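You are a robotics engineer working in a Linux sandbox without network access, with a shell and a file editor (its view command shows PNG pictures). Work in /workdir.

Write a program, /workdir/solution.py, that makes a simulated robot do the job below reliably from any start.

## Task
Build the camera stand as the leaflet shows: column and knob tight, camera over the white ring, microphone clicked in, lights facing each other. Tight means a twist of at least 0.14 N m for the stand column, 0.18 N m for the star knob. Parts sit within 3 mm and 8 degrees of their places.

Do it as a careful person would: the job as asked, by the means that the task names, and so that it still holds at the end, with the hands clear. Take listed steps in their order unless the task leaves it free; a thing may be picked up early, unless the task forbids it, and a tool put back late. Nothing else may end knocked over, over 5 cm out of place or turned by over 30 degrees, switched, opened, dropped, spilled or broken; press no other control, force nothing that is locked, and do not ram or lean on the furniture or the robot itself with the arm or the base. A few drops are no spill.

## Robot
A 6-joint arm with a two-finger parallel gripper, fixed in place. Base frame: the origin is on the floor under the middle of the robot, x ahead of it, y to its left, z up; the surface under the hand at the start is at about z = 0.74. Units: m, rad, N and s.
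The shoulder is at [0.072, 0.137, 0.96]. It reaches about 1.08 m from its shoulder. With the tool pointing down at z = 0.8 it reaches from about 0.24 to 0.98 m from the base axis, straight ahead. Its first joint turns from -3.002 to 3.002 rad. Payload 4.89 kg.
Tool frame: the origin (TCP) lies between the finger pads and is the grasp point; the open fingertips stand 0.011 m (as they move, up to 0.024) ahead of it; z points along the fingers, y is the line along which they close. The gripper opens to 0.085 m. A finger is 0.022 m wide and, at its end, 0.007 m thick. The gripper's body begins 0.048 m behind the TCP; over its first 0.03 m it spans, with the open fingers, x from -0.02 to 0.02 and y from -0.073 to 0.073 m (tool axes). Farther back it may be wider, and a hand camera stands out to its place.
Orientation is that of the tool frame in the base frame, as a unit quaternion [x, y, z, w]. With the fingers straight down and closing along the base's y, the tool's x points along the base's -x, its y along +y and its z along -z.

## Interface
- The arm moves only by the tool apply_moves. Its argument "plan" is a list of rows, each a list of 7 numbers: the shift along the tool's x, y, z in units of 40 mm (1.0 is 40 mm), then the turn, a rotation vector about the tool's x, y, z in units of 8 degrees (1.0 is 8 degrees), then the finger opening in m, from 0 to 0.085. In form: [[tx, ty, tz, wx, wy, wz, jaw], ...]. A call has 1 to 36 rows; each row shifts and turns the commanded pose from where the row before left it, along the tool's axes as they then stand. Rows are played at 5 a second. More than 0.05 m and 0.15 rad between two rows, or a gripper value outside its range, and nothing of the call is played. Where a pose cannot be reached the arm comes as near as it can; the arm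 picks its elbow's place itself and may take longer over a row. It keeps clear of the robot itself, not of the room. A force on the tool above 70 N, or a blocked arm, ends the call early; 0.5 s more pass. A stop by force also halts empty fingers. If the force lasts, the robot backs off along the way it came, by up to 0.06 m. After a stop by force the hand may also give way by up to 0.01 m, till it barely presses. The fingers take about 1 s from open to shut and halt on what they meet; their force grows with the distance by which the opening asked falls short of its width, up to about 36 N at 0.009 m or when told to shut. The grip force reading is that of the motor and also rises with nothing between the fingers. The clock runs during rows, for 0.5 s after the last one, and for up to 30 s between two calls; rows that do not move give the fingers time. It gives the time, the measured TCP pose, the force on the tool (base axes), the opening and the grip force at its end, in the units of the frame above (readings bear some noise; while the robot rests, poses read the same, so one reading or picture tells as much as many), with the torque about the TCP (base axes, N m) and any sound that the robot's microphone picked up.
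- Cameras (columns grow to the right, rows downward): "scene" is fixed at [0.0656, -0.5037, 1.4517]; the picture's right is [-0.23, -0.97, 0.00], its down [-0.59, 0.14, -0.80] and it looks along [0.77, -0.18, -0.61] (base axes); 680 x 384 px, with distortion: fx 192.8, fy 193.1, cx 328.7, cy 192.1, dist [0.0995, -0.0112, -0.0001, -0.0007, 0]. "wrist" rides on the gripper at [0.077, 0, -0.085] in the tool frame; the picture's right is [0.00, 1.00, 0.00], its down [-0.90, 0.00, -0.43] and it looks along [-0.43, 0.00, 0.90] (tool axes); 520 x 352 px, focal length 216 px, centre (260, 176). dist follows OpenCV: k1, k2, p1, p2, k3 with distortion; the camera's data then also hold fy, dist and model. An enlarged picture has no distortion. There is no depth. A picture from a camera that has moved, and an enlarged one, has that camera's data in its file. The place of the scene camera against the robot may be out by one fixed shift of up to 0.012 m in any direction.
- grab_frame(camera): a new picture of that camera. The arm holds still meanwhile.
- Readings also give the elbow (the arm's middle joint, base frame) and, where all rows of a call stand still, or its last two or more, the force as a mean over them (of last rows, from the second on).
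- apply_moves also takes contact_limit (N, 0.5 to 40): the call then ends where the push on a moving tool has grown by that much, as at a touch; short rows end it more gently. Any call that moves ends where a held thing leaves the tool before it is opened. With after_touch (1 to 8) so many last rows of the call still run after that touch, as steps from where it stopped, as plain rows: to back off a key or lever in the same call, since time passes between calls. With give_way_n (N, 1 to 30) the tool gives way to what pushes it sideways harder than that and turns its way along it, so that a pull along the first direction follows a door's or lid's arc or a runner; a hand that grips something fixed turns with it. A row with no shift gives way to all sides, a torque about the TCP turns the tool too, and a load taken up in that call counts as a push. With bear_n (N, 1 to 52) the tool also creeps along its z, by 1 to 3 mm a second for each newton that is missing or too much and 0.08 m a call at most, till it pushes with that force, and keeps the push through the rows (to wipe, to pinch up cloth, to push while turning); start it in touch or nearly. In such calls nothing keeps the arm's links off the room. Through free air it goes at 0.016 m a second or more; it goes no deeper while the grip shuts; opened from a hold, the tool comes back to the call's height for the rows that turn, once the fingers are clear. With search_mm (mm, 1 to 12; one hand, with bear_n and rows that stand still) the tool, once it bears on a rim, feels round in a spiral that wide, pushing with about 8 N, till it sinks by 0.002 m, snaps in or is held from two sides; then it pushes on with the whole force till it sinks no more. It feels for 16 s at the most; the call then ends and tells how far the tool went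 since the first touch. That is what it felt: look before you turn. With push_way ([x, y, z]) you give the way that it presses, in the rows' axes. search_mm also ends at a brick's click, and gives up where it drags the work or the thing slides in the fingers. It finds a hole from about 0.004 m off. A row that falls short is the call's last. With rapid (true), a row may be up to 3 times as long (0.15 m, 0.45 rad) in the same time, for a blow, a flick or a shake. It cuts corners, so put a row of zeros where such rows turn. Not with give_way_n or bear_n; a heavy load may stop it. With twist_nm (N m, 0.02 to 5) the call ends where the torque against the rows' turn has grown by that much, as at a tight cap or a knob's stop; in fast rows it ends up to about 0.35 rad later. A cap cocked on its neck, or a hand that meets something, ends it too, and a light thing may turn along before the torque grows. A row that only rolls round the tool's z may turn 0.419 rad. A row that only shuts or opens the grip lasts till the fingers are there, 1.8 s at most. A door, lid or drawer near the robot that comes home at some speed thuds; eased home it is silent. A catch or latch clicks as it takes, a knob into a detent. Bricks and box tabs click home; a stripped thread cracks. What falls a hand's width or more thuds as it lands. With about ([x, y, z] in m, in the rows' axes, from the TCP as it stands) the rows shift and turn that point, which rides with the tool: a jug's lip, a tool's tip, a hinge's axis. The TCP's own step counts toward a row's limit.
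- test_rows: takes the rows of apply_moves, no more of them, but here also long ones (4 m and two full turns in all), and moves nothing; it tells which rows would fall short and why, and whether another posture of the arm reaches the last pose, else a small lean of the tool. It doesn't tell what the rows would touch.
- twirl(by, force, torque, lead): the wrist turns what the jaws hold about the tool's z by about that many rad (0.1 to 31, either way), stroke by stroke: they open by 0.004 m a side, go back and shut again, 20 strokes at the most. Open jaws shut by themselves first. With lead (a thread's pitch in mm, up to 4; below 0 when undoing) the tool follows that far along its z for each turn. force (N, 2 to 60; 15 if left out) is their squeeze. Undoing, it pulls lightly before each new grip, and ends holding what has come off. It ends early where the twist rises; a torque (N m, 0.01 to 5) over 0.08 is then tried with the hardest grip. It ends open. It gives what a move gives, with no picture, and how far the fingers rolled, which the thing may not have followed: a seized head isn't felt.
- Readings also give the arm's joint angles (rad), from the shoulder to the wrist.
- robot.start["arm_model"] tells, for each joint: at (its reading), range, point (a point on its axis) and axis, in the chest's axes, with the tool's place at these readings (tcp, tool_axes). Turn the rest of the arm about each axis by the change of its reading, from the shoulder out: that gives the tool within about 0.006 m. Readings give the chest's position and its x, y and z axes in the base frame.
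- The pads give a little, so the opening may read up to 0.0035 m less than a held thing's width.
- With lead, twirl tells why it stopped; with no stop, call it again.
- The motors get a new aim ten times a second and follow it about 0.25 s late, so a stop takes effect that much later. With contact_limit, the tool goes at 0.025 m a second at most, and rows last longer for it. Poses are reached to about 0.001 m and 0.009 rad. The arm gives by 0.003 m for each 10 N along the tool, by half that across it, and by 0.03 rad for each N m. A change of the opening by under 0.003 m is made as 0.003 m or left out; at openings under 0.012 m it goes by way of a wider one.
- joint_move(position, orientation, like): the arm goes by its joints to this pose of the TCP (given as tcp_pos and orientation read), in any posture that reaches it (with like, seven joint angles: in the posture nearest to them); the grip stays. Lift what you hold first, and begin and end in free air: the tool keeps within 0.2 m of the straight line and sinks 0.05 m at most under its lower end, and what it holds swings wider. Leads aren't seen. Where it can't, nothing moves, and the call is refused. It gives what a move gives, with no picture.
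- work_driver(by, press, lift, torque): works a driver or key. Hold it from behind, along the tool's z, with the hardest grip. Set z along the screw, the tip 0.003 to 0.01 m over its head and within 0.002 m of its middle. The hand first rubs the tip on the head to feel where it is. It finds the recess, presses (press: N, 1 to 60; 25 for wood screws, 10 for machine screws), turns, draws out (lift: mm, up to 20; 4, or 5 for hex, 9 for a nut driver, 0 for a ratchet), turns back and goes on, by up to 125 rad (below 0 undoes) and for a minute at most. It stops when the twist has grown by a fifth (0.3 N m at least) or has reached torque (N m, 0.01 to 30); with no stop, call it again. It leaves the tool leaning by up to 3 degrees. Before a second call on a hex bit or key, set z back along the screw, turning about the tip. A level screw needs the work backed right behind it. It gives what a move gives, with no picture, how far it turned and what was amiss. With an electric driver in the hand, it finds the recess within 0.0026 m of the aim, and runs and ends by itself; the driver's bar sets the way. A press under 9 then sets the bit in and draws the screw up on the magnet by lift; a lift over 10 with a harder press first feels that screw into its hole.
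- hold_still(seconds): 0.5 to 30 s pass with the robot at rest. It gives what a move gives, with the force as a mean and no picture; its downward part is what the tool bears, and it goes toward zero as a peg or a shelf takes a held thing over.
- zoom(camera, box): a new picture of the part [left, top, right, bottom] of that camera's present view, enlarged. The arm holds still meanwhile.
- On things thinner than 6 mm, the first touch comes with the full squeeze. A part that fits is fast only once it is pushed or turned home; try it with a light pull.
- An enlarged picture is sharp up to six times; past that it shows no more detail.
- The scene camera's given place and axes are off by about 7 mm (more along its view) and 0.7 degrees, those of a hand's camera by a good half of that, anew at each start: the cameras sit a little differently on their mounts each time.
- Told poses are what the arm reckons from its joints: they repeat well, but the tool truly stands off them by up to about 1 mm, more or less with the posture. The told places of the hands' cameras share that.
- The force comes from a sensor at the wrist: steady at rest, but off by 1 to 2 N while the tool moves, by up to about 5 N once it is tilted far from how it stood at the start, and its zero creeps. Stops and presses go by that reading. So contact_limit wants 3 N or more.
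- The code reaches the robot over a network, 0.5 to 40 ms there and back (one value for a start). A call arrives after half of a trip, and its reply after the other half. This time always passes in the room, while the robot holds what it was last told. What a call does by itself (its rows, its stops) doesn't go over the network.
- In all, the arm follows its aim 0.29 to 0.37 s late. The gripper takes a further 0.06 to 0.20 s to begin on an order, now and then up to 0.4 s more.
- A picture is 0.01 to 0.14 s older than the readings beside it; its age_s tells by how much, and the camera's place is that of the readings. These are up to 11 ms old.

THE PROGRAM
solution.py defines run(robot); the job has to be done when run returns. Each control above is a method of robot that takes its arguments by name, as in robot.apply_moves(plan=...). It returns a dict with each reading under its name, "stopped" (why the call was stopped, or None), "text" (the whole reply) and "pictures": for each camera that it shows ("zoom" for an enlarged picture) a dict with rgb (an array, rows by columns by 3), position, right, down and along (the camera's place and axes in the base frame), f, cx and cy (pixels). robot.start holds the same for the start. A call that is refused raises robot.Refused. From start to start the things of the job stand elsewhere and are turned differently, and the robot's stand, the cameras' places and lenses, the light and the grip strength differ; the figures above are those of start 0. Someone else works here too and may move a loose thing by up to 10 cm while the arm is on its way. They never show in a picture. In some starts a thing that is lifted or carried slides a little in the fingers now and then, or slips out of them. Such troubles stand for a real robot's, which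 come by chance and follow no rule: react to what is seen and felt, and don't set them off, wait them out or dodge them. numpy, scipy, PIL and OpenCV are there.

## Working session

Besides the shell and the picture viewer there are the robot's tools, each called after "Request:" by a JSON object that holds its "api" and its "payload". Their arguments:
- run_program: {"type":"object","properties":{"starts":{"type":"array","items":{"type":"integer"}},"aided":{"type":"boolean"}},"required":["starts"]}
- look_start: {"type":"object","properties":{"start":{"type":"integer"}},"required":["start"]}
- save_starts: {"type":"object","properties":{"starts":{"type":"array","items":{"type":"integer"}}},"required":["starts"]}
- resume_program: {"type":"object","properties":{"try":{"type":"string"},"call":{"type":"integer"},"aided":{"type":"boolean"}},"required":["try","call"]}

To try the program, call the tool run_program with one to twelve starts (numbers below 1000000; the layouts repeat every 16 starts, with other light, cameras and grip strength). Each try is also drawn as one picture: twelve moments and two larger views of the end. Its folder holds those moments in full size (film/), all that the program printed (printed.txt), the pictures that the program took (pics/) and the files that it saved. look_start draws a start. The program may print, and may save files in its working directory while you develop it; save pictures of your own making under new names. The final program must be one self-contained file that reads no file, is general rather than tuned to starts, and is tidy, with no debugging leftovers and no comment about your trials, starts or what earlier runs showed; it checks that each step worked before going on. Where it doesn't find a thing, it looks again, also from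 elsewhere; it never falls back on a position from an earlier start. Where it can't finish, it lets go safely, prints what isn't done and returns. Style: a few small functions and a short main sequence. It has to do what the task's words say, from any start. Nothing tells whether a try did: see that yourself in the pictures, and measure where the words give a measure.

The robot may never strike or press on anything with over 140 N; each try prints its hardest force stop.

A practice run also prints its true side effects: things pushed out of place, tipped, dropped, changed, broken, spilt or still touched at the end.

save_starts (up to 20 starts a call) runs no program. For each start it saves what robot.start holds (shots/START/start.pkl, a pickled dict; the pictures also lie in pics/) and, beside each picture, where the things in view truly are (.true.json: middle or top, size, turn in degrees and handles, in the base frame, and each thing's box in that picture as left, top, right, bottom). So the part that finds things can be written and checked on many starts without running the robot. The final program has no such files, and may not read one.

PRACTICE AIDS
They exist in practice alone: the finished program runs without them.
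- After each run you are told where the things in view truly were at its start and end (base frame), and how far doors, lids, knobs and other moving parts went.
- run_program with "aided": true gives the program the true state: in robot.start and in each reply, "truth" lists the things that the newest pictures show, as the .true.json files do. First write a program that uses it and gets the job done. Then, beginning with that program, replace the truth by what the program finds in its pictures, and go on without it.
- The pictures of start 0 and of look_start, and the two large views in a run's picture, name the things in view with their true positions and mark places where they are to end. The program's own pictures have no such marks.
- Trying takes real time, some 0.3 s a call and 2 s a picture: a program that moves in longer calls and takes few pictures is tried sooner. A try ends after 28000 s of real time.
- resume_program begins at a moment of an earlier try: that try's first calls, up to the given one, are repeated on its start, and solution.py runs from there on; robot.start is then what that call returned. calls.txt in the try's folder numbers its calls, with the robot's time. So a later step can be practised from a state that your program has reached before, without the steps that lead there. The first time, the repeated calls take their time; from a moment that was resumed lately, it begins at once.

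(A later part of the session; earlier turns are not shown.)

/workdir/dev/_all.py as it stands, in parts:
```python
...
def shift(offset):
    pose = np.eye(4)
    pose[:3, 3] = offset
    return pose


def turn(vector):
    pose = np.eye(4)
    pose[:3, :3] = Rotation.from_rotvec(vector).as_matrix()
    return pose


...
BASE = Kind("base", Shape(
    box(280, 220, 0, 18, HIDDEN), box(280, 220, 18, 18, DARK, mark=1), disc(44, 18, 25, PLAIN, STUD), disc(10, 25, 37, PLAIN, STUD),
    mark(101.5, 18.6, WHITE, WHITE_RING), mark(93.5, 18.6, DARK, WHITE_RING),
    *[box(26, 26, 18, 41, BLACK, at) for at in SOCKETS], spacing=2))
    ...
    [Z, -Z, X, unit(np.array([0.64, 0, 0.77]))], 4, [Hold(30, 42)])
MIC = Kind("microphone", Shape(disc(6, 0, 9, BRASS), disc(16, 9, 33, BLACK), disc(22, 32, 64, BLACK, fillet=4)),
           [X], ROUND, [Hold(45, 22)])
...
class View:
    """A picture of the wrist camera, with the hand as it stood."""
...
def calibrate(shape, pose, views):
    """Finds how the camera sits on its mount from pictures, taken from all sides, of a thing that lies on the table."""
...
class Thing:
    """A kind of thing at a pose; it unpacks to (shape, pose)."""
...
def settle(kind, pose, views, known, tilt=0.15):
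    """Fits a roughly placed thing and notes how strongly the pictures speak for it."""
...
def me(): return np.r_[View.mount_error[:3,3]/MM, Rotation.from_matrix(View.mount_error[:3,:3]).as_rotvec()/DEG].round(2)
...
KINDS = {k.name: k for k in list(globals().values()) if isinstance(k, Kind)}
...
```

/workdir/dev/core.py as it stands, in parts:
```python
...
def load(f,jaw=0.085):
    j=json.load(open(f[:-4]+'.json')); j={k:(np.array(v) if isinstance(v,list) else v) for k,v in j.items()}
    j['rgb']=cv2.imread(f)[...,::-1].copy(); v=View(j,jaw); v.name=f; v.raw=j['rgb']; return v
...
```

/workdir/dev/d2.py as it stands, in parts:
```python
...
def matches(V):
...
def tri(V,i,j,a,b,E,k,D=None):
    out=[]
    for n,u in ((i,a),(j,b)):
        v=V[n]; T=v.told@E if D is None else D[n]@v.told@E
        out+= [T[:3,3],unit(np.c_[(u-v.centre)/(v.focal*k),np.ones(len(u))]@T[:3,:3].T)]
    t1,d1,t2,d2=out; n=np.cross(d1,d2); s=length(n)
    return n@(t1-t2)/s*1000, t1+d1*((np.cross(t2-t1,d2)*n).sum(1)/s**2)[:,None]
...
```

View /workdir/pics/o.png

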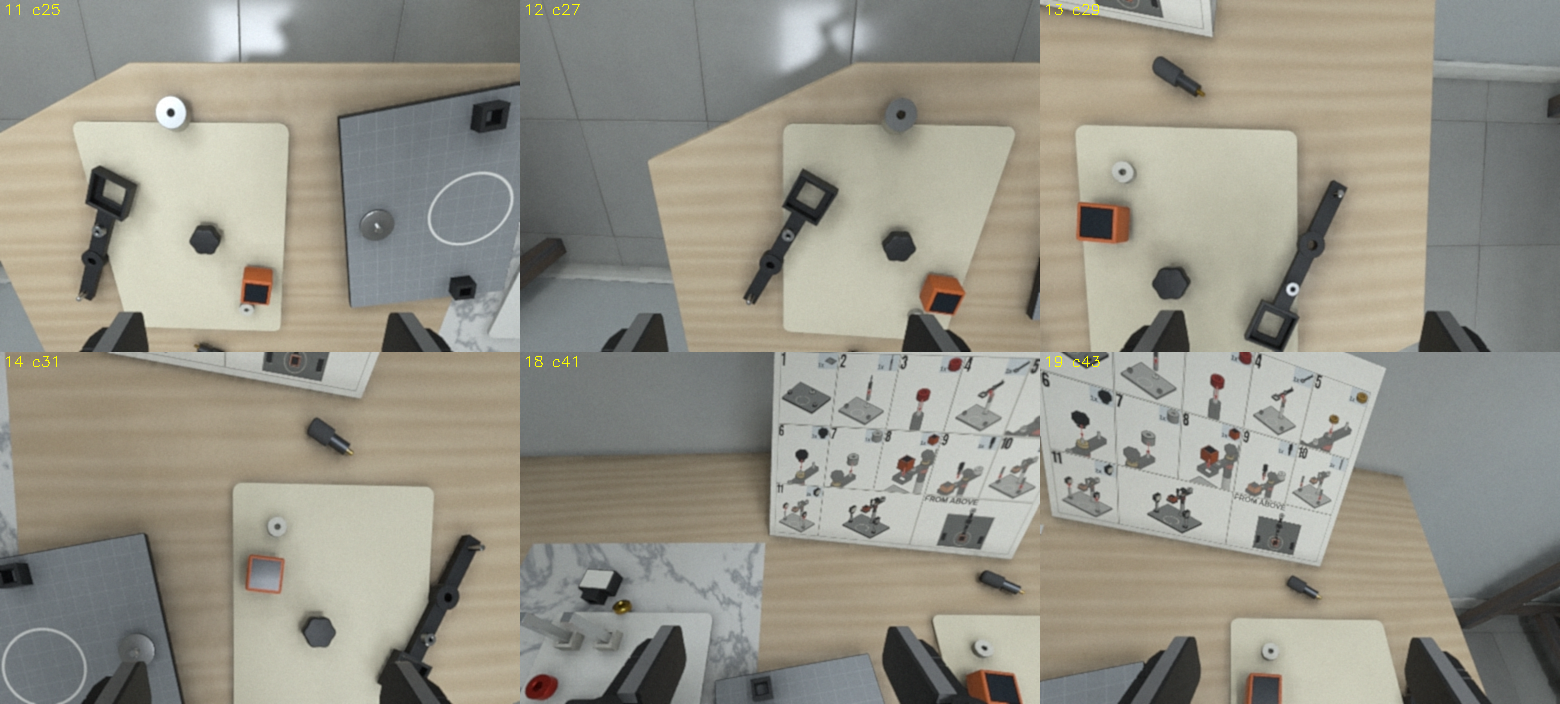

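```bash
cd /workdir; for d in runs/02[34]*; do echo -n "${d: -2} "; grep -m1 calibrated $d/log.txt | sed -E 's/.*0.74 *\] //' | tr '\n' ' '; sed -n 1,19p $d/log.txt | grep found | sed -E 's/.*found [a-z ]+ ([0-9.]+) .*/\1/' | tr '\n' ' '; sed -n 1,19p $d/log.txt | grep 'found leaflet' | sed -E 's/.*leaflet//; s/tilt.*yaw//; s/BAD//'|tr '\n' ' '; echo; done; cat dev/d2.py | head -40
```

```text
16 [0.675 0.622 0.697 0.705 0.721 0.702] [-1.   0.1  3.4  0.   0.3  0.1] 0.55 0.45 0.65 0.53 0.47 0.53 0.51 0.53 0.29 0.58 0.63 0.51 0.41 0.41 0.38  0.38 err [-0.5  0.6  0. ]  0.2  [0.24] 
18 [0.708 0.715 0.757 0.774 0.725 0.725] [  4.6  -0.4 -11.    0.1  -0.3  -0.2] 0.66 0.52 0.78 0.6 0.58 0.62 0.63 0.75 0.59 0.75 0.75 0.6 0.5 0.49 0.54  0.54 err [ 0.5 -0.2  0. ]  0.5  [0.14] 
20 [0.686 0.676 0.67  0.649 0.706 0.71 ] [-0.6  0.3 -3.2 -0.2 -0.  -0. ] 0.62 0.49 0.7 0.56 0.49 0.75 0.62 0.7 0.45 0.64 0.67 0.61 0.53 0.48 0.57  0.57 err [0.3 0.8 0. ]  0.0  [0.37] 
22 [0.597 0.522 0.613 0.648 0.665 0.669] [ 0.2 -1.2 -7.4 -0.5 -0.   0.2] 0.51 0.4 0.55 0.47 0.38 0.45 0.45 0.59 0.35 0.49 0.62 0.45 0.35 0.33 0.56  0.56 err [-2.1 -2.1  0. ]  -0.2  [0.36] 
17 [0.65  0.663 0.701 0.706 0.723 0.702] [ 2.1  1.5  0.8 -0.3  0.2 -0.2] 0.59 0.43 0.68 0.53 0.39 0.61 0.55 0.56 0.41 0.61 0.53 0.49 0.51 0.45 0.44  0.44 err [1.1 0.8 0. ]  0.0  [0.11] 
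19 [0.639 0.627 0.668 0.682 0.707 0.701] [ 3.9 -3.8 -2.  -0.1  0.1  0.1] 0.62 0.48 0.68 0.56 0.5 0.59 0.56 0.62 0.43 0.62 0.46 0.54 0.46 0.44 0.54  0.54 err [ 0.1 -0.   0. ]  -0.1  [0.36] 
20 [0.691 0.673 0.661 0.654 0.706 0.708] [-0.6  0.3 -3.2 -0.2 -0.  -0. ] 0.63 0.49 0.71 0.58 0.51 0.76 0.6 0.71 0.55 0.64 0.66 0.61 0.54 0.46 0.58  0.58 err [0.3 0.9 0. ]  -0.0  [0.38] 
21 [0.565 0.543 0.597 0.594 0.679 0.682] [ 0.9 -1.4 -6.7 -0.5 -0.4 -0.2] 0.62 0.4 0.6 0.46 0.43 0.51 0.51 0.58 0.48 0.53 0.51 0.51 0.37 0.38 0.49  0.49 err [-0.1  0.4  0. ]  0.1  [0.33] 
23 [0.709 0.715 0.669 0.679 0.719 0.706] [-0.  -3.3 -0.4  0.4  0.3  0. ] 0.63 0.51 0.72 0.62 0.63 0.66 0.61 0.7 0.48 0.74 0.54 0.62 0.5 0.48 0.52  0.52 err [-1.1 -0.2  0. ]  -0.1  [0.32] 
24 [0.603 0.666 0.604 0.704 0.71  0.681] [-0.6 -1.8  1.8 -0.4  0.5 -0.4] 0.6 0.44 0.68 0.51 0.49 0.61 0.49 0.61 0.46 0.67 0.65 0.55 0.4 0.39 0.61  0.61 err [-1.8 -0.2  0. ]  0.4  [0.43] 
25 [0.68  0.677 0.732 0.749 0.678 0.714] [ 3.3  3.4  1.8  0.1 -0.1 -0.3] 0.63 0.51 0.71 0.6 0.63 0.8 0.56 0.69 0.51 0.71 0.53 0.59 0.55 0.54 0.56  0.56 err [0.3 0.7 0. ]  -0.5  [0.38] 
26 [0.633 0.586 0.654 0.63  0.713 0.702] [-3.2 -2.  -7.4 -0.1 -0.2  0.5] 0.59 0.47 0.68 0.49 0.55 0.56 0.55 0.58 0.46 0.56 0.59 0.56 0.44 0.42 0.52  0.52 err [-0.3 -0.5  0. ]  -0.4  [0.17] 
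27 [0.651 0.638 0.692 0.663 0.706 0.697] [ 0.3 -4.   1.  -0.2  0.1  0.2] 0.66 0.53 0.73 0.59 0.53 0.67 0.72 0.66 0.54 0.72 0.7 0.62 0.51 0.5 0.61  0.61 err [-1.2  0.9  0. ]  0.1  [0.41] 
28 [0.607 0.561 0.654 0.679 0.676 0.667] [-2.9  1.4 -1.8 -0.5  0.4  0.2] 0.45 0.39 0.54 0.46 0.33 0.45 0.41 0.51 0.28 0.55 0.5 0.45 0.34 0.33 
30 [0.687 0.707 0.74  0.729 0.729 0.717] [-2.6  2.5  6.9  0.2  0.  -0.6] 0.63 0.48 0.74 0.6 0.64 0.64 0.66 0.7 0.47 0.5 0.57 0.61 0.55 0.5 0.62  0.62 err [0.1 1.  0. ]  0.0  [0.39] 
31 [0.686 0.739 0.775 0.793 0.647 0.72 ] [-0.1 -1.2 -5.   0.4  0.1 -0.3] 0.65 0.54 0.76 0.57 0.59 0.69 0.67 0.78 0.59 0.78 0.59 0.6 0.47 0.46 0.58  0.58 err [0.8 0.7 0. ]  0.4  [0.1] 
from core import *
from scipy.optimize import least_squares
def matches(V):
    sift=cv2.SIFT_create(contrastThreshold=0.008,enable_precise_upscale=True)
    F=[]
    for v in V:
        k,d=sift.detectAndCompute(cv2.cvtColor(v.raw,cv2.COLOR_RGB2GRAY),None); F.append((np.array([x.pt for x in k]).reshape(-1,2),d))
    M=[]
    for i in range(len(V)):
        for j in range(i):
            if len(F[i][0])<5 or len(F[j][0])<5: continue
            ms=[a for a,b in cv2.BFMatcher().knnMatch(F[i][1],F[j][1],k=2) if a.distance<0.75*b.distance]
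            if len(ms)<4: continue
            a=F[i][0][[x.queryIdx for x in ms]];b=F[j][0][[x.trainIdx for x in ms]]
            r,P=tri(V,i,j,a,b,View.mount_error,1)
            ok=(abs(r)<3)&(abs(P[:,2]-.8)<.1)&(length(V[i].told[:3,3]-V[j].told[:3,3])>.05)
            if ok.sum()>=4: M.append((i,j,a[ok],b[ok]))
    return M
def tri(V,i,j,a,b,E,k,D=None):
    out=[]
    for n,u in ((i,a),(j,b)):
        v=V[n]; T=v.told@E if D is None else D[n]@v.told@E
        out+= [T[:3,3],unit(np.c_[(u-v.centre)/(v.focal*k),np.ones(len(u))]@T[:3,:3].T)]
    t1,d1,t2,d2=out; n=np.cross(d1,d2); s=length(n)
    return n@(t1-t2)/s*1000, t1+d1*((np.cross(t2-t1,d2)*n).sum(1)/s**2)[:,None]
if __name__=='__main__':
  for run,m in (('006_start14',np.load('m14.npy')),('005_start3',shift([-.001,-.0017,0])@turn([0,.009,0]))):
    V=[load(f) for f in sorted(glob.glob(f'/workdir/runs/{run}/pics/*.png')) if 'scene' not in f][1:]
    View.mount_error=m; M=matches(V)
    for usef in (0,1):
        res=lambda x: np.concatenate([tri(V,*mm,m@shift(x[:3])@turn(x[3:6]),1+usef*x[6])[0] for mm in M])
        x=np.zeros(7)
        for sc in (1,.3): x=least_squares(res,x,loss='cauchy',f_scale=sc,x_scale=1e-3).x
        View.mount_error=m@shift(x[:3])@turn(x[3:6]); r=res(x); print(run,len(r),np.median(abs(r)),me(),x[6])
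        P=np.concatenate([tri(V,*mm,View.mount_error,1+usef*x[6])[1] for mm in M]); P=P[(abs(r)<.5)&(abs(P[:,2]-.74)<.004)]; print('  table',np.median(P[:,2]),len(P))
        if not usef: np.save(f'mf_{run}.npy',View.mount_error)
```

```bash
cd /workdir/dev; cat > d3.py <<'E'
from d2 import *
def zooms(run): return sorted(glob.glob(f'/workdir/runs/{run}/pics/*zoom.png'),key=lambda f:int(f.split('/')[-1].split('_')[0]))
def state(run,n):
    d=pickle.load(open(f'/workdir/runs/{run}/state_{n}.pkl','rb')); View.mount_error=d['mount']
    return [Thing(KINDS[n],p) for n,p in d['built']],[Thing(KINDS[n],p) for n,p in d['lying']]
if __name__=='__main__':
  for run in sys.argv[1:]:
    V=[load(f) for f in zooms(run)[:20]]; built,lying=state(run,1); m=View.mount_error; M=matches(V); print(run,me().round(2))
    sc=lambda:[round(float(settle(t.kind,t.pose,V[8:],[u for u in built+lying if u is not t]).score),2) for t in built+lying[:8]]
    print('   ',sc())
    for usef in (0,1):
        res=lambda x: np.concatenate([tri(V,*mm,m@shift(x[:3])@turn(x[3:6]),1+usef*x[6])[0] for mm in M]+[x[:3]*100,x[3:6]*30])
        x=np.zeros(7); r0=np.median(abs(res(x)))
        for s in (1,.3): x=least_squares(res,x,loss='cauchy',f_scale=s,x_scale=1e-3).x
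        View.mount_error=m@shift(x[:3])@turn(x[3:6]); r=res(x); print('   ',len(r),round(r0,2),round(np.median(abs(r)),2),me().round(2),round(x[6],4),sc() if not usef else '')
E
python3 d3.py 024_start28 023_start22 024_start21 023_start16 024_start31
```

```text
024_start28 [-2.86  1.36 -1.77 -0.46  0.37  0.16]
    [0.43, 0.46, 0.41, 0.54, 0.47, 0.34, 0.45, 0.49, 0.51]
    3303 1.35 0.41 [-3.    1.24 -0.48 -0.45  0.5  -0.17] 0.0 [0.57, 0.55, 0.47, 0.65, 0.56, 0.45, 0.58, 0.54, 0.61]
    3303 1.35 0.41 [-3.    1.26 -0.32 -0.44  0.5  -0.17] -0.0004 
023_start22 [ 0.2  -1.22 -7.37 -0.51 -0.04  0.23]
    [0.46, 0.53, 0.42, 0.56, 0.47, 0.4, 0.45, 0.45, 0.58]
    4902 0.91 0.43 [ 0.39 -1.51 -7.14 -0.55 -0.01 -0.01] 0.0 [0.48, 0.57, 0.43, 0.56, 0.49, 0.41, 0.51, 0.48, 0.62]
    4902 0.91 0.43 [ 0.39 -1.5  -7.02 -0.55 -0.01 -0.01] -0.0003 
024_start21 [ 0.9  -1.44 -6.7  -0.47 -0.39 -0.18]
    [0.5, 0.62, 0.43, 0.6, 0.46, 0.43, 0.53, 0.5, 0.59]
    3722 0.54 0.47 [ 0.88 -2.01 -5.65 -0.51 -0.38 -0.22] 0.0 [0.51, 0.59, 0.41, 0.6, 0.46, 0.43, 0.51, 0.5, 0.59]
    3722 0.54 0.47 [ 0.88 -2.03 -5.76 -0.52 -0.38 -0.22] 0.0003 
023_start16 [-0.96  0.1   3.37  0.    0.32  0.12]
    [0.51, 0.56, 0.48, 0.65, 0.54, 0.47, 0.56, 0.52, 0.53]
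    3540 1.27 0.42 [-0.22  0.1   3.73  0.03  0.3  -0.24] 0.0 [0.62, 0.67, 0.54, 0.71, 0.6, 0.58, 0.66, 0.59, 0.66]
    3540 1.27 0.42 [-0.23 -0.02  3.02  0.02  0.3  -0.24] 0.0017 
024_start31 [-0.08 -1.18 -4.99  0.4   0.12 -0.3 ]
    [0.7, 0.68, 0.58, 0.76, 0.57, 0.59, 0.7, 0.68, 0.78]
    2601 0.45 0.39 [-0.31 -1.75 -4.06  0.33  0.16 -0.32] 0.0 [0.73, 0.66, 0.56, 0.75, 0.56, 0.6, 0.7, 0.68, 0.79]
    2601 0.45 0.38 [-0.31 -1.81 -4.59  0.33  0.16 -0.31] 0.0012 
```

```bash
cd /workdir/dev; cat > d4.py <<'E'
from d3 import *
for run in sys.argv[1:]:
    V=[load(f) for f in zooms(run)[:20]]; built,lying=state(run,1); m=View.mount_error; M=matches(V)
    res=lambda x,m: np.concatenate([tri(V,*mm,m@shift(x[:3])@turn(x[3:6]),1)[0] for mm in M]+[x[:3]*100,x[3:6]*30])
    x=np.zeros(6)
    for s in (1,.3): x=least_squares(res,x,loss='cauchy',f_scale=s,x_scale=1e-3,args=(m,)).x
    View.mount_error=m@shift(x[:3])@turn(x[3:6]); ref=me(); out=f'{run[4:]} {np.median(abs(res(x,m))):.2f}'
    for name,vs in (('6',V[2:8]),('8',V[:8]),('20',V)):
        View.mount_error=m; p=calibrate(BASE.shape,built[0].pose,vs); out+=f' |{name} {(me()-ref).round(1)[:3]} {(me()-ref).round(2)[3:]} {np.median(abs(res(0*x,View.mount_error))):.2f}'
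    print(out.replace('  ',' '),flush=True)
E
(python3 d4.py 024_start28 023_start22 024_start21 023_start16 >/tmp/a.txt & python3 d4.py 024_start31 024_start26 024_start19 024_start24 > /tmp/b.txt; wait; cat /tmp/a.txt /tmp/b.txt)
```

```text
start28 0.41 |6 [ 0.1 0.1 -1.3] [-0.01 -0.13 0.35] 1.41 |8 [ 0.1 0.2 -1.2] [ 0.01 -0.1  0.19] 0.89 |20 [-0.  0.2 -0.4] [ 0.02 0.  -0.1 ] 0.49
start22 0.43 |6 [-0.2 0.3 -0.2] [ 0.03 -0.04 0.28] 1.03 |8 [-0.1 0.2 -0.2] [ 0.01 -0.06 0.31] 1.14 |20 [ 0.2 0.1 -0.2] [-0.  -0.05 -0.01] 0.49
start21 0.47 |6 [ 0.  0.5 -1.1] [ 0.03 -0.02 0.02] 0.53 |8 [ 0.1 0.4 -1.1] [ 0.01 -0.07 0.2 ] 0.93 |20 [ 0.1 0.4 -0.9] [ 0.02 -0.03 0.01] 0.52
start16 0.42 |6 [-0.8 0. -0.4] [-0.03 0.01 0.4 ] 1.39 |8 [-0.7 0.1 -0.2] [-0.01 0.  0.32] 1.15 |20 [-0.4 -0.2 0. ] [-0.04 0.03 0.01] 0.45
start31 0.39 |6 [ 0.3 0.6 -0.9] [ 0.07 -0.02 -0.07] 0.49 |8 [ 0.5 0.7 -0.6] [ 0.1 -0.09 0.04] 0.51 |20 [ 0.9 0.4 -0.4] [ 0.04 -0.11 -0.07] 0.45
start26 0.40 |6 [ 0.8 -0.4 -0.4] [-0.08 -0.11 -0. ] 0.44 |8 [ 0.7 -0.3 -0.2] [-0.04 -0.05 -0.16] 0.66 |20 [ 0.7 -0.5 -0.1] [-0.08 -0.09 -0.04] 0.42
start19 0.38 |6 [-0.2 0. -1.3] [-0.06 -0.02 0.2 ] 0.82 |8 [-0.1 -0.2 -1.2] [-0.1 -0.01 0.09] 0.61 |20 [-0.2 -0.3 -1. ] [-0.09 0.03 0.04] 0.50
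start24 0.35 |6 [-0.6 -0.1 -1.2] [-0.06 0.13 -0.18] 0.86 |8 [-0.8 -0.1 -1.2] [-0.05 0.13 -0.06] 0.58 |20 [-0.6 -0. -0.4] [-0.01 0.08 0.06] 0.38
```

```bash
cd /workdir; f(){ sed -n '/STATE 8/,/STATE 9/p' runs/024_start$1/log.txt | grep -v "arm yaw" | sed -E 's/microphone/mic/; s/ +/ /g; s/\| mean force[^|]*//' | cut -c1-170 | head -$2; }; f 21 24; f 26 24; f 31 22
```

```text
[357 973s] ===== STATE 8 mic
[358 976s] grip mic 2.85 direct 5.28 lean 90 stop [[-0.707, 0.707, 0.0], [0.622, 0.204, 0.758]]
[366 988s] inspect mic 0.58 err [0.6 1.1 0.9] tilt 90v91 [-0.135 0.586 0.511]
[366 988s] grip mic 2.82 direct 4.13 lean 90 stop [[-0.707, 0.707, 0.0], [0.622, 0.204, 0.758]]
[369 997s] grasped 0.022 0.022 [ 0.16 -0.22 0.42] [-0.115 0.283 -0.425]
[374 1008s] held mic 0.63 err [ 0.9 -0.3 -1.3] tilt 87v90 1 [0.54 0.63] [-1.222 0.677 0.858] [-0. 3.3 -0.2]
[376 1012s] set down [-0.504 -0.016 1.38 ] [ 0.2 -0.2 -0.1]
[379 1020s] grip mic 1.75 direct 1.75 lean 45 stop None
[385 1026s] inspect mic 0.62 err [-0.2 0.6 0.2] tilt 90v91 [5.4 7.4 0.1]
[385 1026s] grip mic 1.74 direct 1.74 lean 45 stop None
[388 1033s] grasped 0.0217 0.022 [0.23 0.21 0.62] [0.01 0.05 0.038]
[397 1048s] parent camera arm 0.84 err [0.1 0.8 0.4] tilt 0v0 yaw -0.2 [0.297 0.187 0.409] -0.0
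[398 1048s] held mic 0.35 err [0.3 0.6 0.9] tilt 2v1 1 [0.31 0.35] [ 0.229 0.369 -0.312] [-0.1 -2. -0.1]
[398 1048s] TROUBLE the mic doesn't sit in the fingers as it should
[410 1065s] parent camera arm 0.85 err [0.2 0.8 0.3] tilt 0v0 yaw -0.1 [ 0.048 -0.023 0.271] -0.0
[411 1065s] held mic 0.34 err [0.1 0.4 0.8] tilt 2v1 1 [0.31 0.34] [ 0.105 0.39 -0.229] [-0.1 -1.9 -0.1]
[411 1065s] TROUBLE the mic doesn't sit in the fingers as it should
[422 1081s] parent camera arm 0.85 err [ 0.1 0.7 -0. ] tilt 0v0 yaw -0.2 [-0.09 -0.059 -0.012] -0.1
[423 1081s] held mic 0.36 err [-0.3 0.2 1. ] tilt 1v1 0 [0.36 0.31] [0.239 0.475 0.085] [-0.143 -0.791 -0.118]
[427 1086s] trimmed [-0.3 -0.1 14. ]
[428 1089s] lowered [-0.4 -0.2 2.2] [ 1.1 0.2 -1.7]
[429 1093s] < {'bear_n': 20} force: [0.6, 0.1, 20.3] | heard: snap
[429 1093s] pressed [ 0.3 0.3 18.8]
[437 1105s] inspect mic 0.43 err [ 2. 3. -2.1] tilt 5v0 BAD [ 2.2 2.9 -2.8]
[336 903s] ===== STATE 8 mic
[337 906s] grip mic 2.68 direct 4.5 lean 90 stop [[1.0, -0.0, 0.0], [0.671, 0.084, 0.758]]
[344 916s] inspect mic 0.62 err [-0.4 0. 0.4] tilt 92v91 [ 0.9 -6.4 -0.5]
[344 916s] grip mic 2.72 direct 7.15 lean 90 stop [[1.0, -0.0, 0.0], [0.671, 0.084, 0.758]]
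[347 926s] grasped 0.022 0.022 [ 0. -0.3 1.8] [-0.464 0.263 0.082]
[352 937s] held mic 0.66 err [ 0.7 0.6 -0.8] tilt 89v89 9 [0.65 0.66] [-1.135 -0.023 1.423] [-0.003 -0.455 0.122]
[354 941s] set down [ 0.341 -0.255 0.228] [ 0.7 -0.7 1. ]
[357 948s] grip mic 1.92 direct 1.92 lean 60 stop None
[365 957s] inspect mic 0.68 err [ 0. -0.3 1.3] tilt 90v91 [-1. -1. 2.5]
[365 957s] grip mic 1.81 direct 1.81 lean 60 stop None
[368 964s] grasped 0.0216 0.022 [ 2.1 -0. 1.5] [ 0.29 -0.13 -0.126]
[378 980s] parent camera arm 0.64 err [-0. 0.5 0.3] tilt 0v0 yaw -0.3 [0.398 0.594 0.314] -0.2
[379 980s] held mic 0.74 err [ 0.8 -0.7 0.6] tilt 2v1 1 [0.65 0.74] [-0.8 -0.2 1.5] [ 0. -1.7 -0. ]
[380 982s] trimmed [ 0.1 0.1 14.3]
[381 984s] lowered [-0.1 0.2 9. ] [-0.7 -5.7 0.8]
[382 989s] < {'bear_n': 9, 'give_way_n': 2} force: [-1.3, -5.7, 8.8] 
[382 989s] pressed [-1.4 -5.6 8.3]
[383 990s] searched [-0.1 0.5 8.9] [-2.4 -5.3 6.3]
[384 995s] < {'bear_n': 9, 'give_way_n': 1.5} force: [-2.8, -5.8, 8.2] 
[384 995s] pressed [-2. -5.7 8.4]
[385 996s] searched [0. 0.6 8.7] [-0.5 -6. 6.3]
[386 998s] TROUBLE the mic didn't go into its place
[398 1017s] parent camera arm 0.63 err [0. 0.2 0.3] tilt 0v0 yaw -0.2 [ 0.058 -0.21 0.332] -0.3
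[399 1017s] held mic 0.76 err [ 0.7 -1.6 0.5] tilt 0v3 0 [0.76 0.73] [-0.009 -0.878 0.156] [ 0.158 -0.162 -0.169]
[347 937s] ===== STATE 8 mic
[348 941s] grip mic 1.81 direct 1.81 lean 45 stop None
[355 953s] inspect mic 0.67 err [ 1.3 -0. 0.7] tilt 90v91 [ 5.7 -3.5 0.3]
[355 953s] grip mic 1.81 direct 1.81 lean 45 stop None
[358 960s] grasped 0.0216 0.022 [-2.9 -0.8 0.6] [ 0.05 -0.087 -0.453]
[369 980s] parent camera arm 0.74 err [ 1.2 0.5 -0.7] tilt 0v0 yaw -0.6 [ 0.403 0.251 -0.655] -0.2
[370 980s] held mic 0.47 err [ 1.7 0.2 -0.5] tilt 0v1 0 [0.47 0.45] [-0.827 0.35 -0.594] [-0.065 0.148 -0.052]
[371 982s] trimmed [ 0.1 0. 14.3]
[372 984s] lowered [-0.254 -0.142 0.881] [-0.6 -0.8 1. ]
[373 989s] < {'bear_n': 20} force: [-0.6, -1.0, 19.2] | heard: snap
[373 989s] pressed [-0.6 -1. 18.4]
[381 999s] inspect mic 0.52 err [ 3.4 -0.2 -1.2] tilt 6v0 [ 3.5 0.5 -0.3]
[381 999s] misfit [ 6. -1. 5.9]
[381 999s] TROUBLE the mic doesn't sit in its place
[386 1008s] grip mic 0.01 direct 0.01 lean 0 stop None
[392 1014s] inspect mic 0.64 err [ 0.2 -0.1 0.1] tilt 0v0 [-3.2 0. 1.3]
[392 1014s] grip mic 0.0 direct 0.0 lean 0 stop None
[395 1022s] grasped 0.0221 0.022 [-0.3 -2. 1. ] [-0.191 -0.245 -0.587]
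[396 1024s] < {'contact_limit': 25} force: [-0.3, -0.7, -0.2] | heard: pop
[404 1032s] parent camera arm 0.79 err [1.1 0.5 0.3] tilt 0v0 yaw -0.5 [-0.182 -0.024 0.343] -0.0
[405 1032s] held mic 0.54 err [1. 0. 0.4] tilt 1v0 0 [0.54 0.52] [-0.414 0.205 -0.218] [ 0.081 -0.63 0.001]
[406 1034s] trimmed [-0.1 -0.4 14.2]
```

```bash
cd /workdir; ls; wc -l src/*.py dev/*.py dev/*.sh; cat dev/mk.sh dev/e8.py dev/x_log.py dev/sum.sh
```

```text
dev
pics
runs
shots
solution.py
src
src_v1
start0
    81 src/a_geom.py
   103 src/b_shape.py
    81 src/c_parts.py
   193 src/d_view.py
   162 src/e_find.py
   141 src/f_arm.py
   125 src/g_plan.py
   236 src/h_work.py
   242 src/i_job.py
  1435 dev/_all.py
    65 dev/core.py
    13 dev/crop.py
    14 dev/d1.py
    36 dev/d2.py
    15 dev/d3.py
    10 dev/d4.py
    35 dev/d5.py
    22 dev/d6.py
    20 dev/d7.py
    18 dev/d8.py
    22 dev/d9.py
    44 dev/e1.py
    13 dev/e2.py
    24 dev/e3.py
    11 dev/e4.py
    31 dev/e5.py
    27 dev/e6.py
    19 dev/e7.py
     1 dev/e8.py
    14 dev/e9.py
     9 dev/ed.py
    13 dev/f1.py
    18 dev/f2.py
    22 dev/g1.py
    18 dev/g2.py
    11 dev/lst.py
    25 dev/mont.py
    47 dev/off.py
    20 dev/p1.py
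    28 dev/p2.py
    14 dev/q1.py
     7 dev/show.py
     8 dev/tile.py
    10 dev/tl.py
    26 dev/x0.py
    71 dev/x_log.py
     5 dev/mk.sh
     3 dev/sum.sh
  3608 total
#!/bin/bash
# usage: mk.sh [experiment file]
cd /workdir
cat src/*.py dev/x_log.py $1 > solution.py
python3 -c "import ast;ast.parse(open('/workdir/solution.py').read())"
run=harness(build)
import json, os, pickle, time
np.set_printoptions(precision=4, suppress=True, linewidth=200)
CALLS = [0, 0.0]; SEEN = {}; LAST = []; TRUE = {}; NOW = ['']
def me(): return np.r_[View.mount_error[:3,3]/MM, Rotation.from_matrix(View.mount_error[:3,:3]).as_rotvec()/DEG].round(2)
def log(*a):
    with open('log.txt', 'a') as f: print(f'[{CALLS[0]} {CALLS[1]:.0f}s]', *[np.round(x, 3 if abs(x).max() < 1.5 else 1) if isinstance(x, np.ndarray) else x for x in a], file=f)
class Spy:
    def __init__(self, robot): self.r = robot; self.start = robot.start; self.Refused = robot.Refused; [SEEN.setdefault(t['name'], []).append(t['centre']) for t in robot.start.get('truth', []) if t['centre'] not in SEEN.get(t['name'], [])]
    def __getattr__(self, name):
        def call(**kw):
            r = getattr(self.r, name)(**kw); CALLS[0] += 1; CALLS[1] = r.get('time_s', CALLS[1])
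            if (r.get('stopped') and 'as much as was asked' not in r['text']) or name == 'twirl' or 'heard' in r or 'bear_n' in kw:
                log('  <', {k: v for k, v in kw.items() if k not in ('plan', 'push_way')}, ' | '.join(l.replace('the force on the tool changed by as much as was asked; the commanded pose now lies on the row\'s line, as far along as the tool got', 'touch') for l in r['text'].split('\n') if not l.startswith(('time_s', 'orientation', 'joint', 'elbow', 'chest', 'truth', 'finger_force', 'tcp', 'moment', 'grip'))))
            if name in ('zoom', 'grab_frame'): LAST[:] = r.get('truth', [])
            for t in r.get('truth', []) if name in ('zoom', 'grab_frame') else []:
                old = SEEN.setdefault(t['name'], []); TRUE[t['name'], tuple(t['centre'])] = (CALLS[0], t)
                if not any(length(np.array(t['centre']) - o) < .004 for o in old):
                    if len(old) >= 1 + (t['name'] in ('lamp post', 'film light')) and t['name'] != NOW[0]: log('   MOVED', t['name'], t['centre'], t.get('yaw'), t.get('tilt'))
                    old.append(t['centre'])
            return r
        return call
KINDS = {k.name: k for k in list(globals().values()) if isinstance(k, Kind)}
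def dump(w, name):
    d = dict(mount=View.mount_error, aim=w.arm.aim, jaw=w.arm.jaw, room=w.room.pose, built=[(t.kind.name, t.pose) for t in w.built], lying=[(t.kind.name, t.pose) for t in w.lying], call=CALLS[0], held=w.held and (w.lying.index(w.held), w.grip_pose))
    pickle.dump(d, open(f'state_{name.split()[0]}.pkl', 'wb')); log('===== STATE', name); NOW[0] = name.split(' ', 1)[-1]
def restore(w, f):
    d = pickle.load(open(f, 'rb')); View.mount_error = d['mount']; w.arm.aim = d['aim']; w.arm.jaw = d['jaw']; w.room.pose = d['room']; CALLS[0] = d['call']
    w.built = [Thing(KINDS[n], p) for n, p in d['built']]; w.lying = [Thing(KINDS[n], p) for n, p in d['lying']]
    if d.get('held'): w.held, w.grip_pose = w.lying[d['held'][0]], d['held'][1]
NAMES = {'base': 'stand base', 'white board': 'white parts', 'cream board': 'cream parts'}
def check(tag, th, *more):
    name = NAMES.get(th.kind.name, th.kind.name); since = CALLS[0] - (1 if tag == 'held' else 45 if tag in ('found', 'base') else 7)
    T = [t for (n, c), (k, t) in TRUE.items() if name in n and k > since and 'yaw' in t]; tilt = np.arccos(np.clip(th.pose[2, 2], -1, 1)) / DEG; err = f'at {th.middle.round(3)} tilt {tilt:.0f}'
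    if T:
        t = min(T, key=lambda t: length(th.middle - t['centre'])); e = (th.middle - t['centre']) / MM
        if th.kind in FURNITURE: e[2] = 0
        dy = (np.arctan2(th.pose[1, 0], th.pose[0, 0]) / DEG - t['yaw'] + 180 / th.kind.spins) % (360 / th.kind.spins) - 180 / th.kind.spins
        err = f"err {e.round(1)} tilt {tilt:.0f}v{t['tilt']}" + (f' yaw {dy:.1f}' if th.kind.spins < 6 and tilt < 30 else '') + (' BAD' if length(e) > 4 or abs(tilt - t['tilt']) > 8 else '')
    log(tag, th.kind.name, round(float(th.score), 2), err, *more)
def final(w):
    b = w.built[0].pose; w.held = None; w.arm.set_jaw(.085); w.look(b[:3, 3] + .1 * Z, b[:3, 3] + [-.12, 0, .48], .22, 0)
    T = [t for t in LAST if 'stand base' in t['name']]
    if not T: return
    B = shift([*T[0]['centre'][:2], TABLE]) @ turn(T[0]['yaw'] * DEG * Z); poses = [b]; out = []
    for st in STEPS:
        p = poses[st.parent] @ st.seat; poses.append(p); m = carry(p, st.kind.shape.middle)
        T = [t for t in LAST if t['name'] == st.kind.name]
        if not T: out.append(st.kind.name + ' unseen'); continue
        t = min(T, key=lambda t: length(m - t['centre'])); e = (t['centre'] - m) / MM; n = st.kind.spins
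        dy = (t['yaw'] - np.arctan2(p[1, 0], p[0, 0]) / DEG + 180 / n) % (360 / n) - 180 / n if n < 6 else 0
        out.append(f"{st.kind.name.split()[-1]} {length(e):.1f}" + (f" dz{e[2]:.1f}" if abs(e[2]) > 1 else '') + (f" y{dy:.0f}" if abs(dy) > 1 else '') + (f" t{t['tilt']}" if t['tilt'] > 1 else '') + (' FAIL' if length(e) > 3.2 or abs(dy) > 6 or t['tilt'] > 6 else ''))
    log('FINAL', ', '.join(out))
def tell(w, *names):
    r = w.robot.grab_frame(camera='scene'); r2 = w.robot.grab_frame(camera='wrist')
    for t in r.get('truth', []) + r2.get('truth', []):
        if any(n in t['name'] for n in names): log('TRUTH', t['name'], t['centre'], t.get('yaw'), t.get('tilt'), t.get('foot_top_z'))
def harness(body, state=None):
    def run(robot):
        import traceback
        robot = Spy(robot)
        if 'wrist' not in robot.start.get('pictures', {}):
            pics = robot.grab_frame(camera='wrist')['pictures']
            robot.start = {**robot.start, **({} if 'tcp_pos' in robot.start else robot.hold_still(seconds=.5)), 'pictures': pics}
        n = CALLS[0]; w = Worker(robot)
        if state: restore(w, '/workdir/runs/' + state); CALLS[0] += n
        try: body(w)
        except Exception: log('CRASH', traceback.format_exc()[-900:])
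        try: withdraw(w); final(w)
        except Exception: log(traceback.format_exc()[-500:])
        log('END', round(time.process_time()), 's cpu')
    return run
#!/bin/bash
# usage: sum.sh runprefix [pattern]
for d in /workdir/runs/$1*; do echo "## $(basename $d)"; grep -E "${2:-BAD|MOVED|TROUBLE|CRASH|Error|FINAL|END|heard|stop \[}" $d/log.txt | grep -v 'found leaflet' | cut -c1-${3:-230}; done
```

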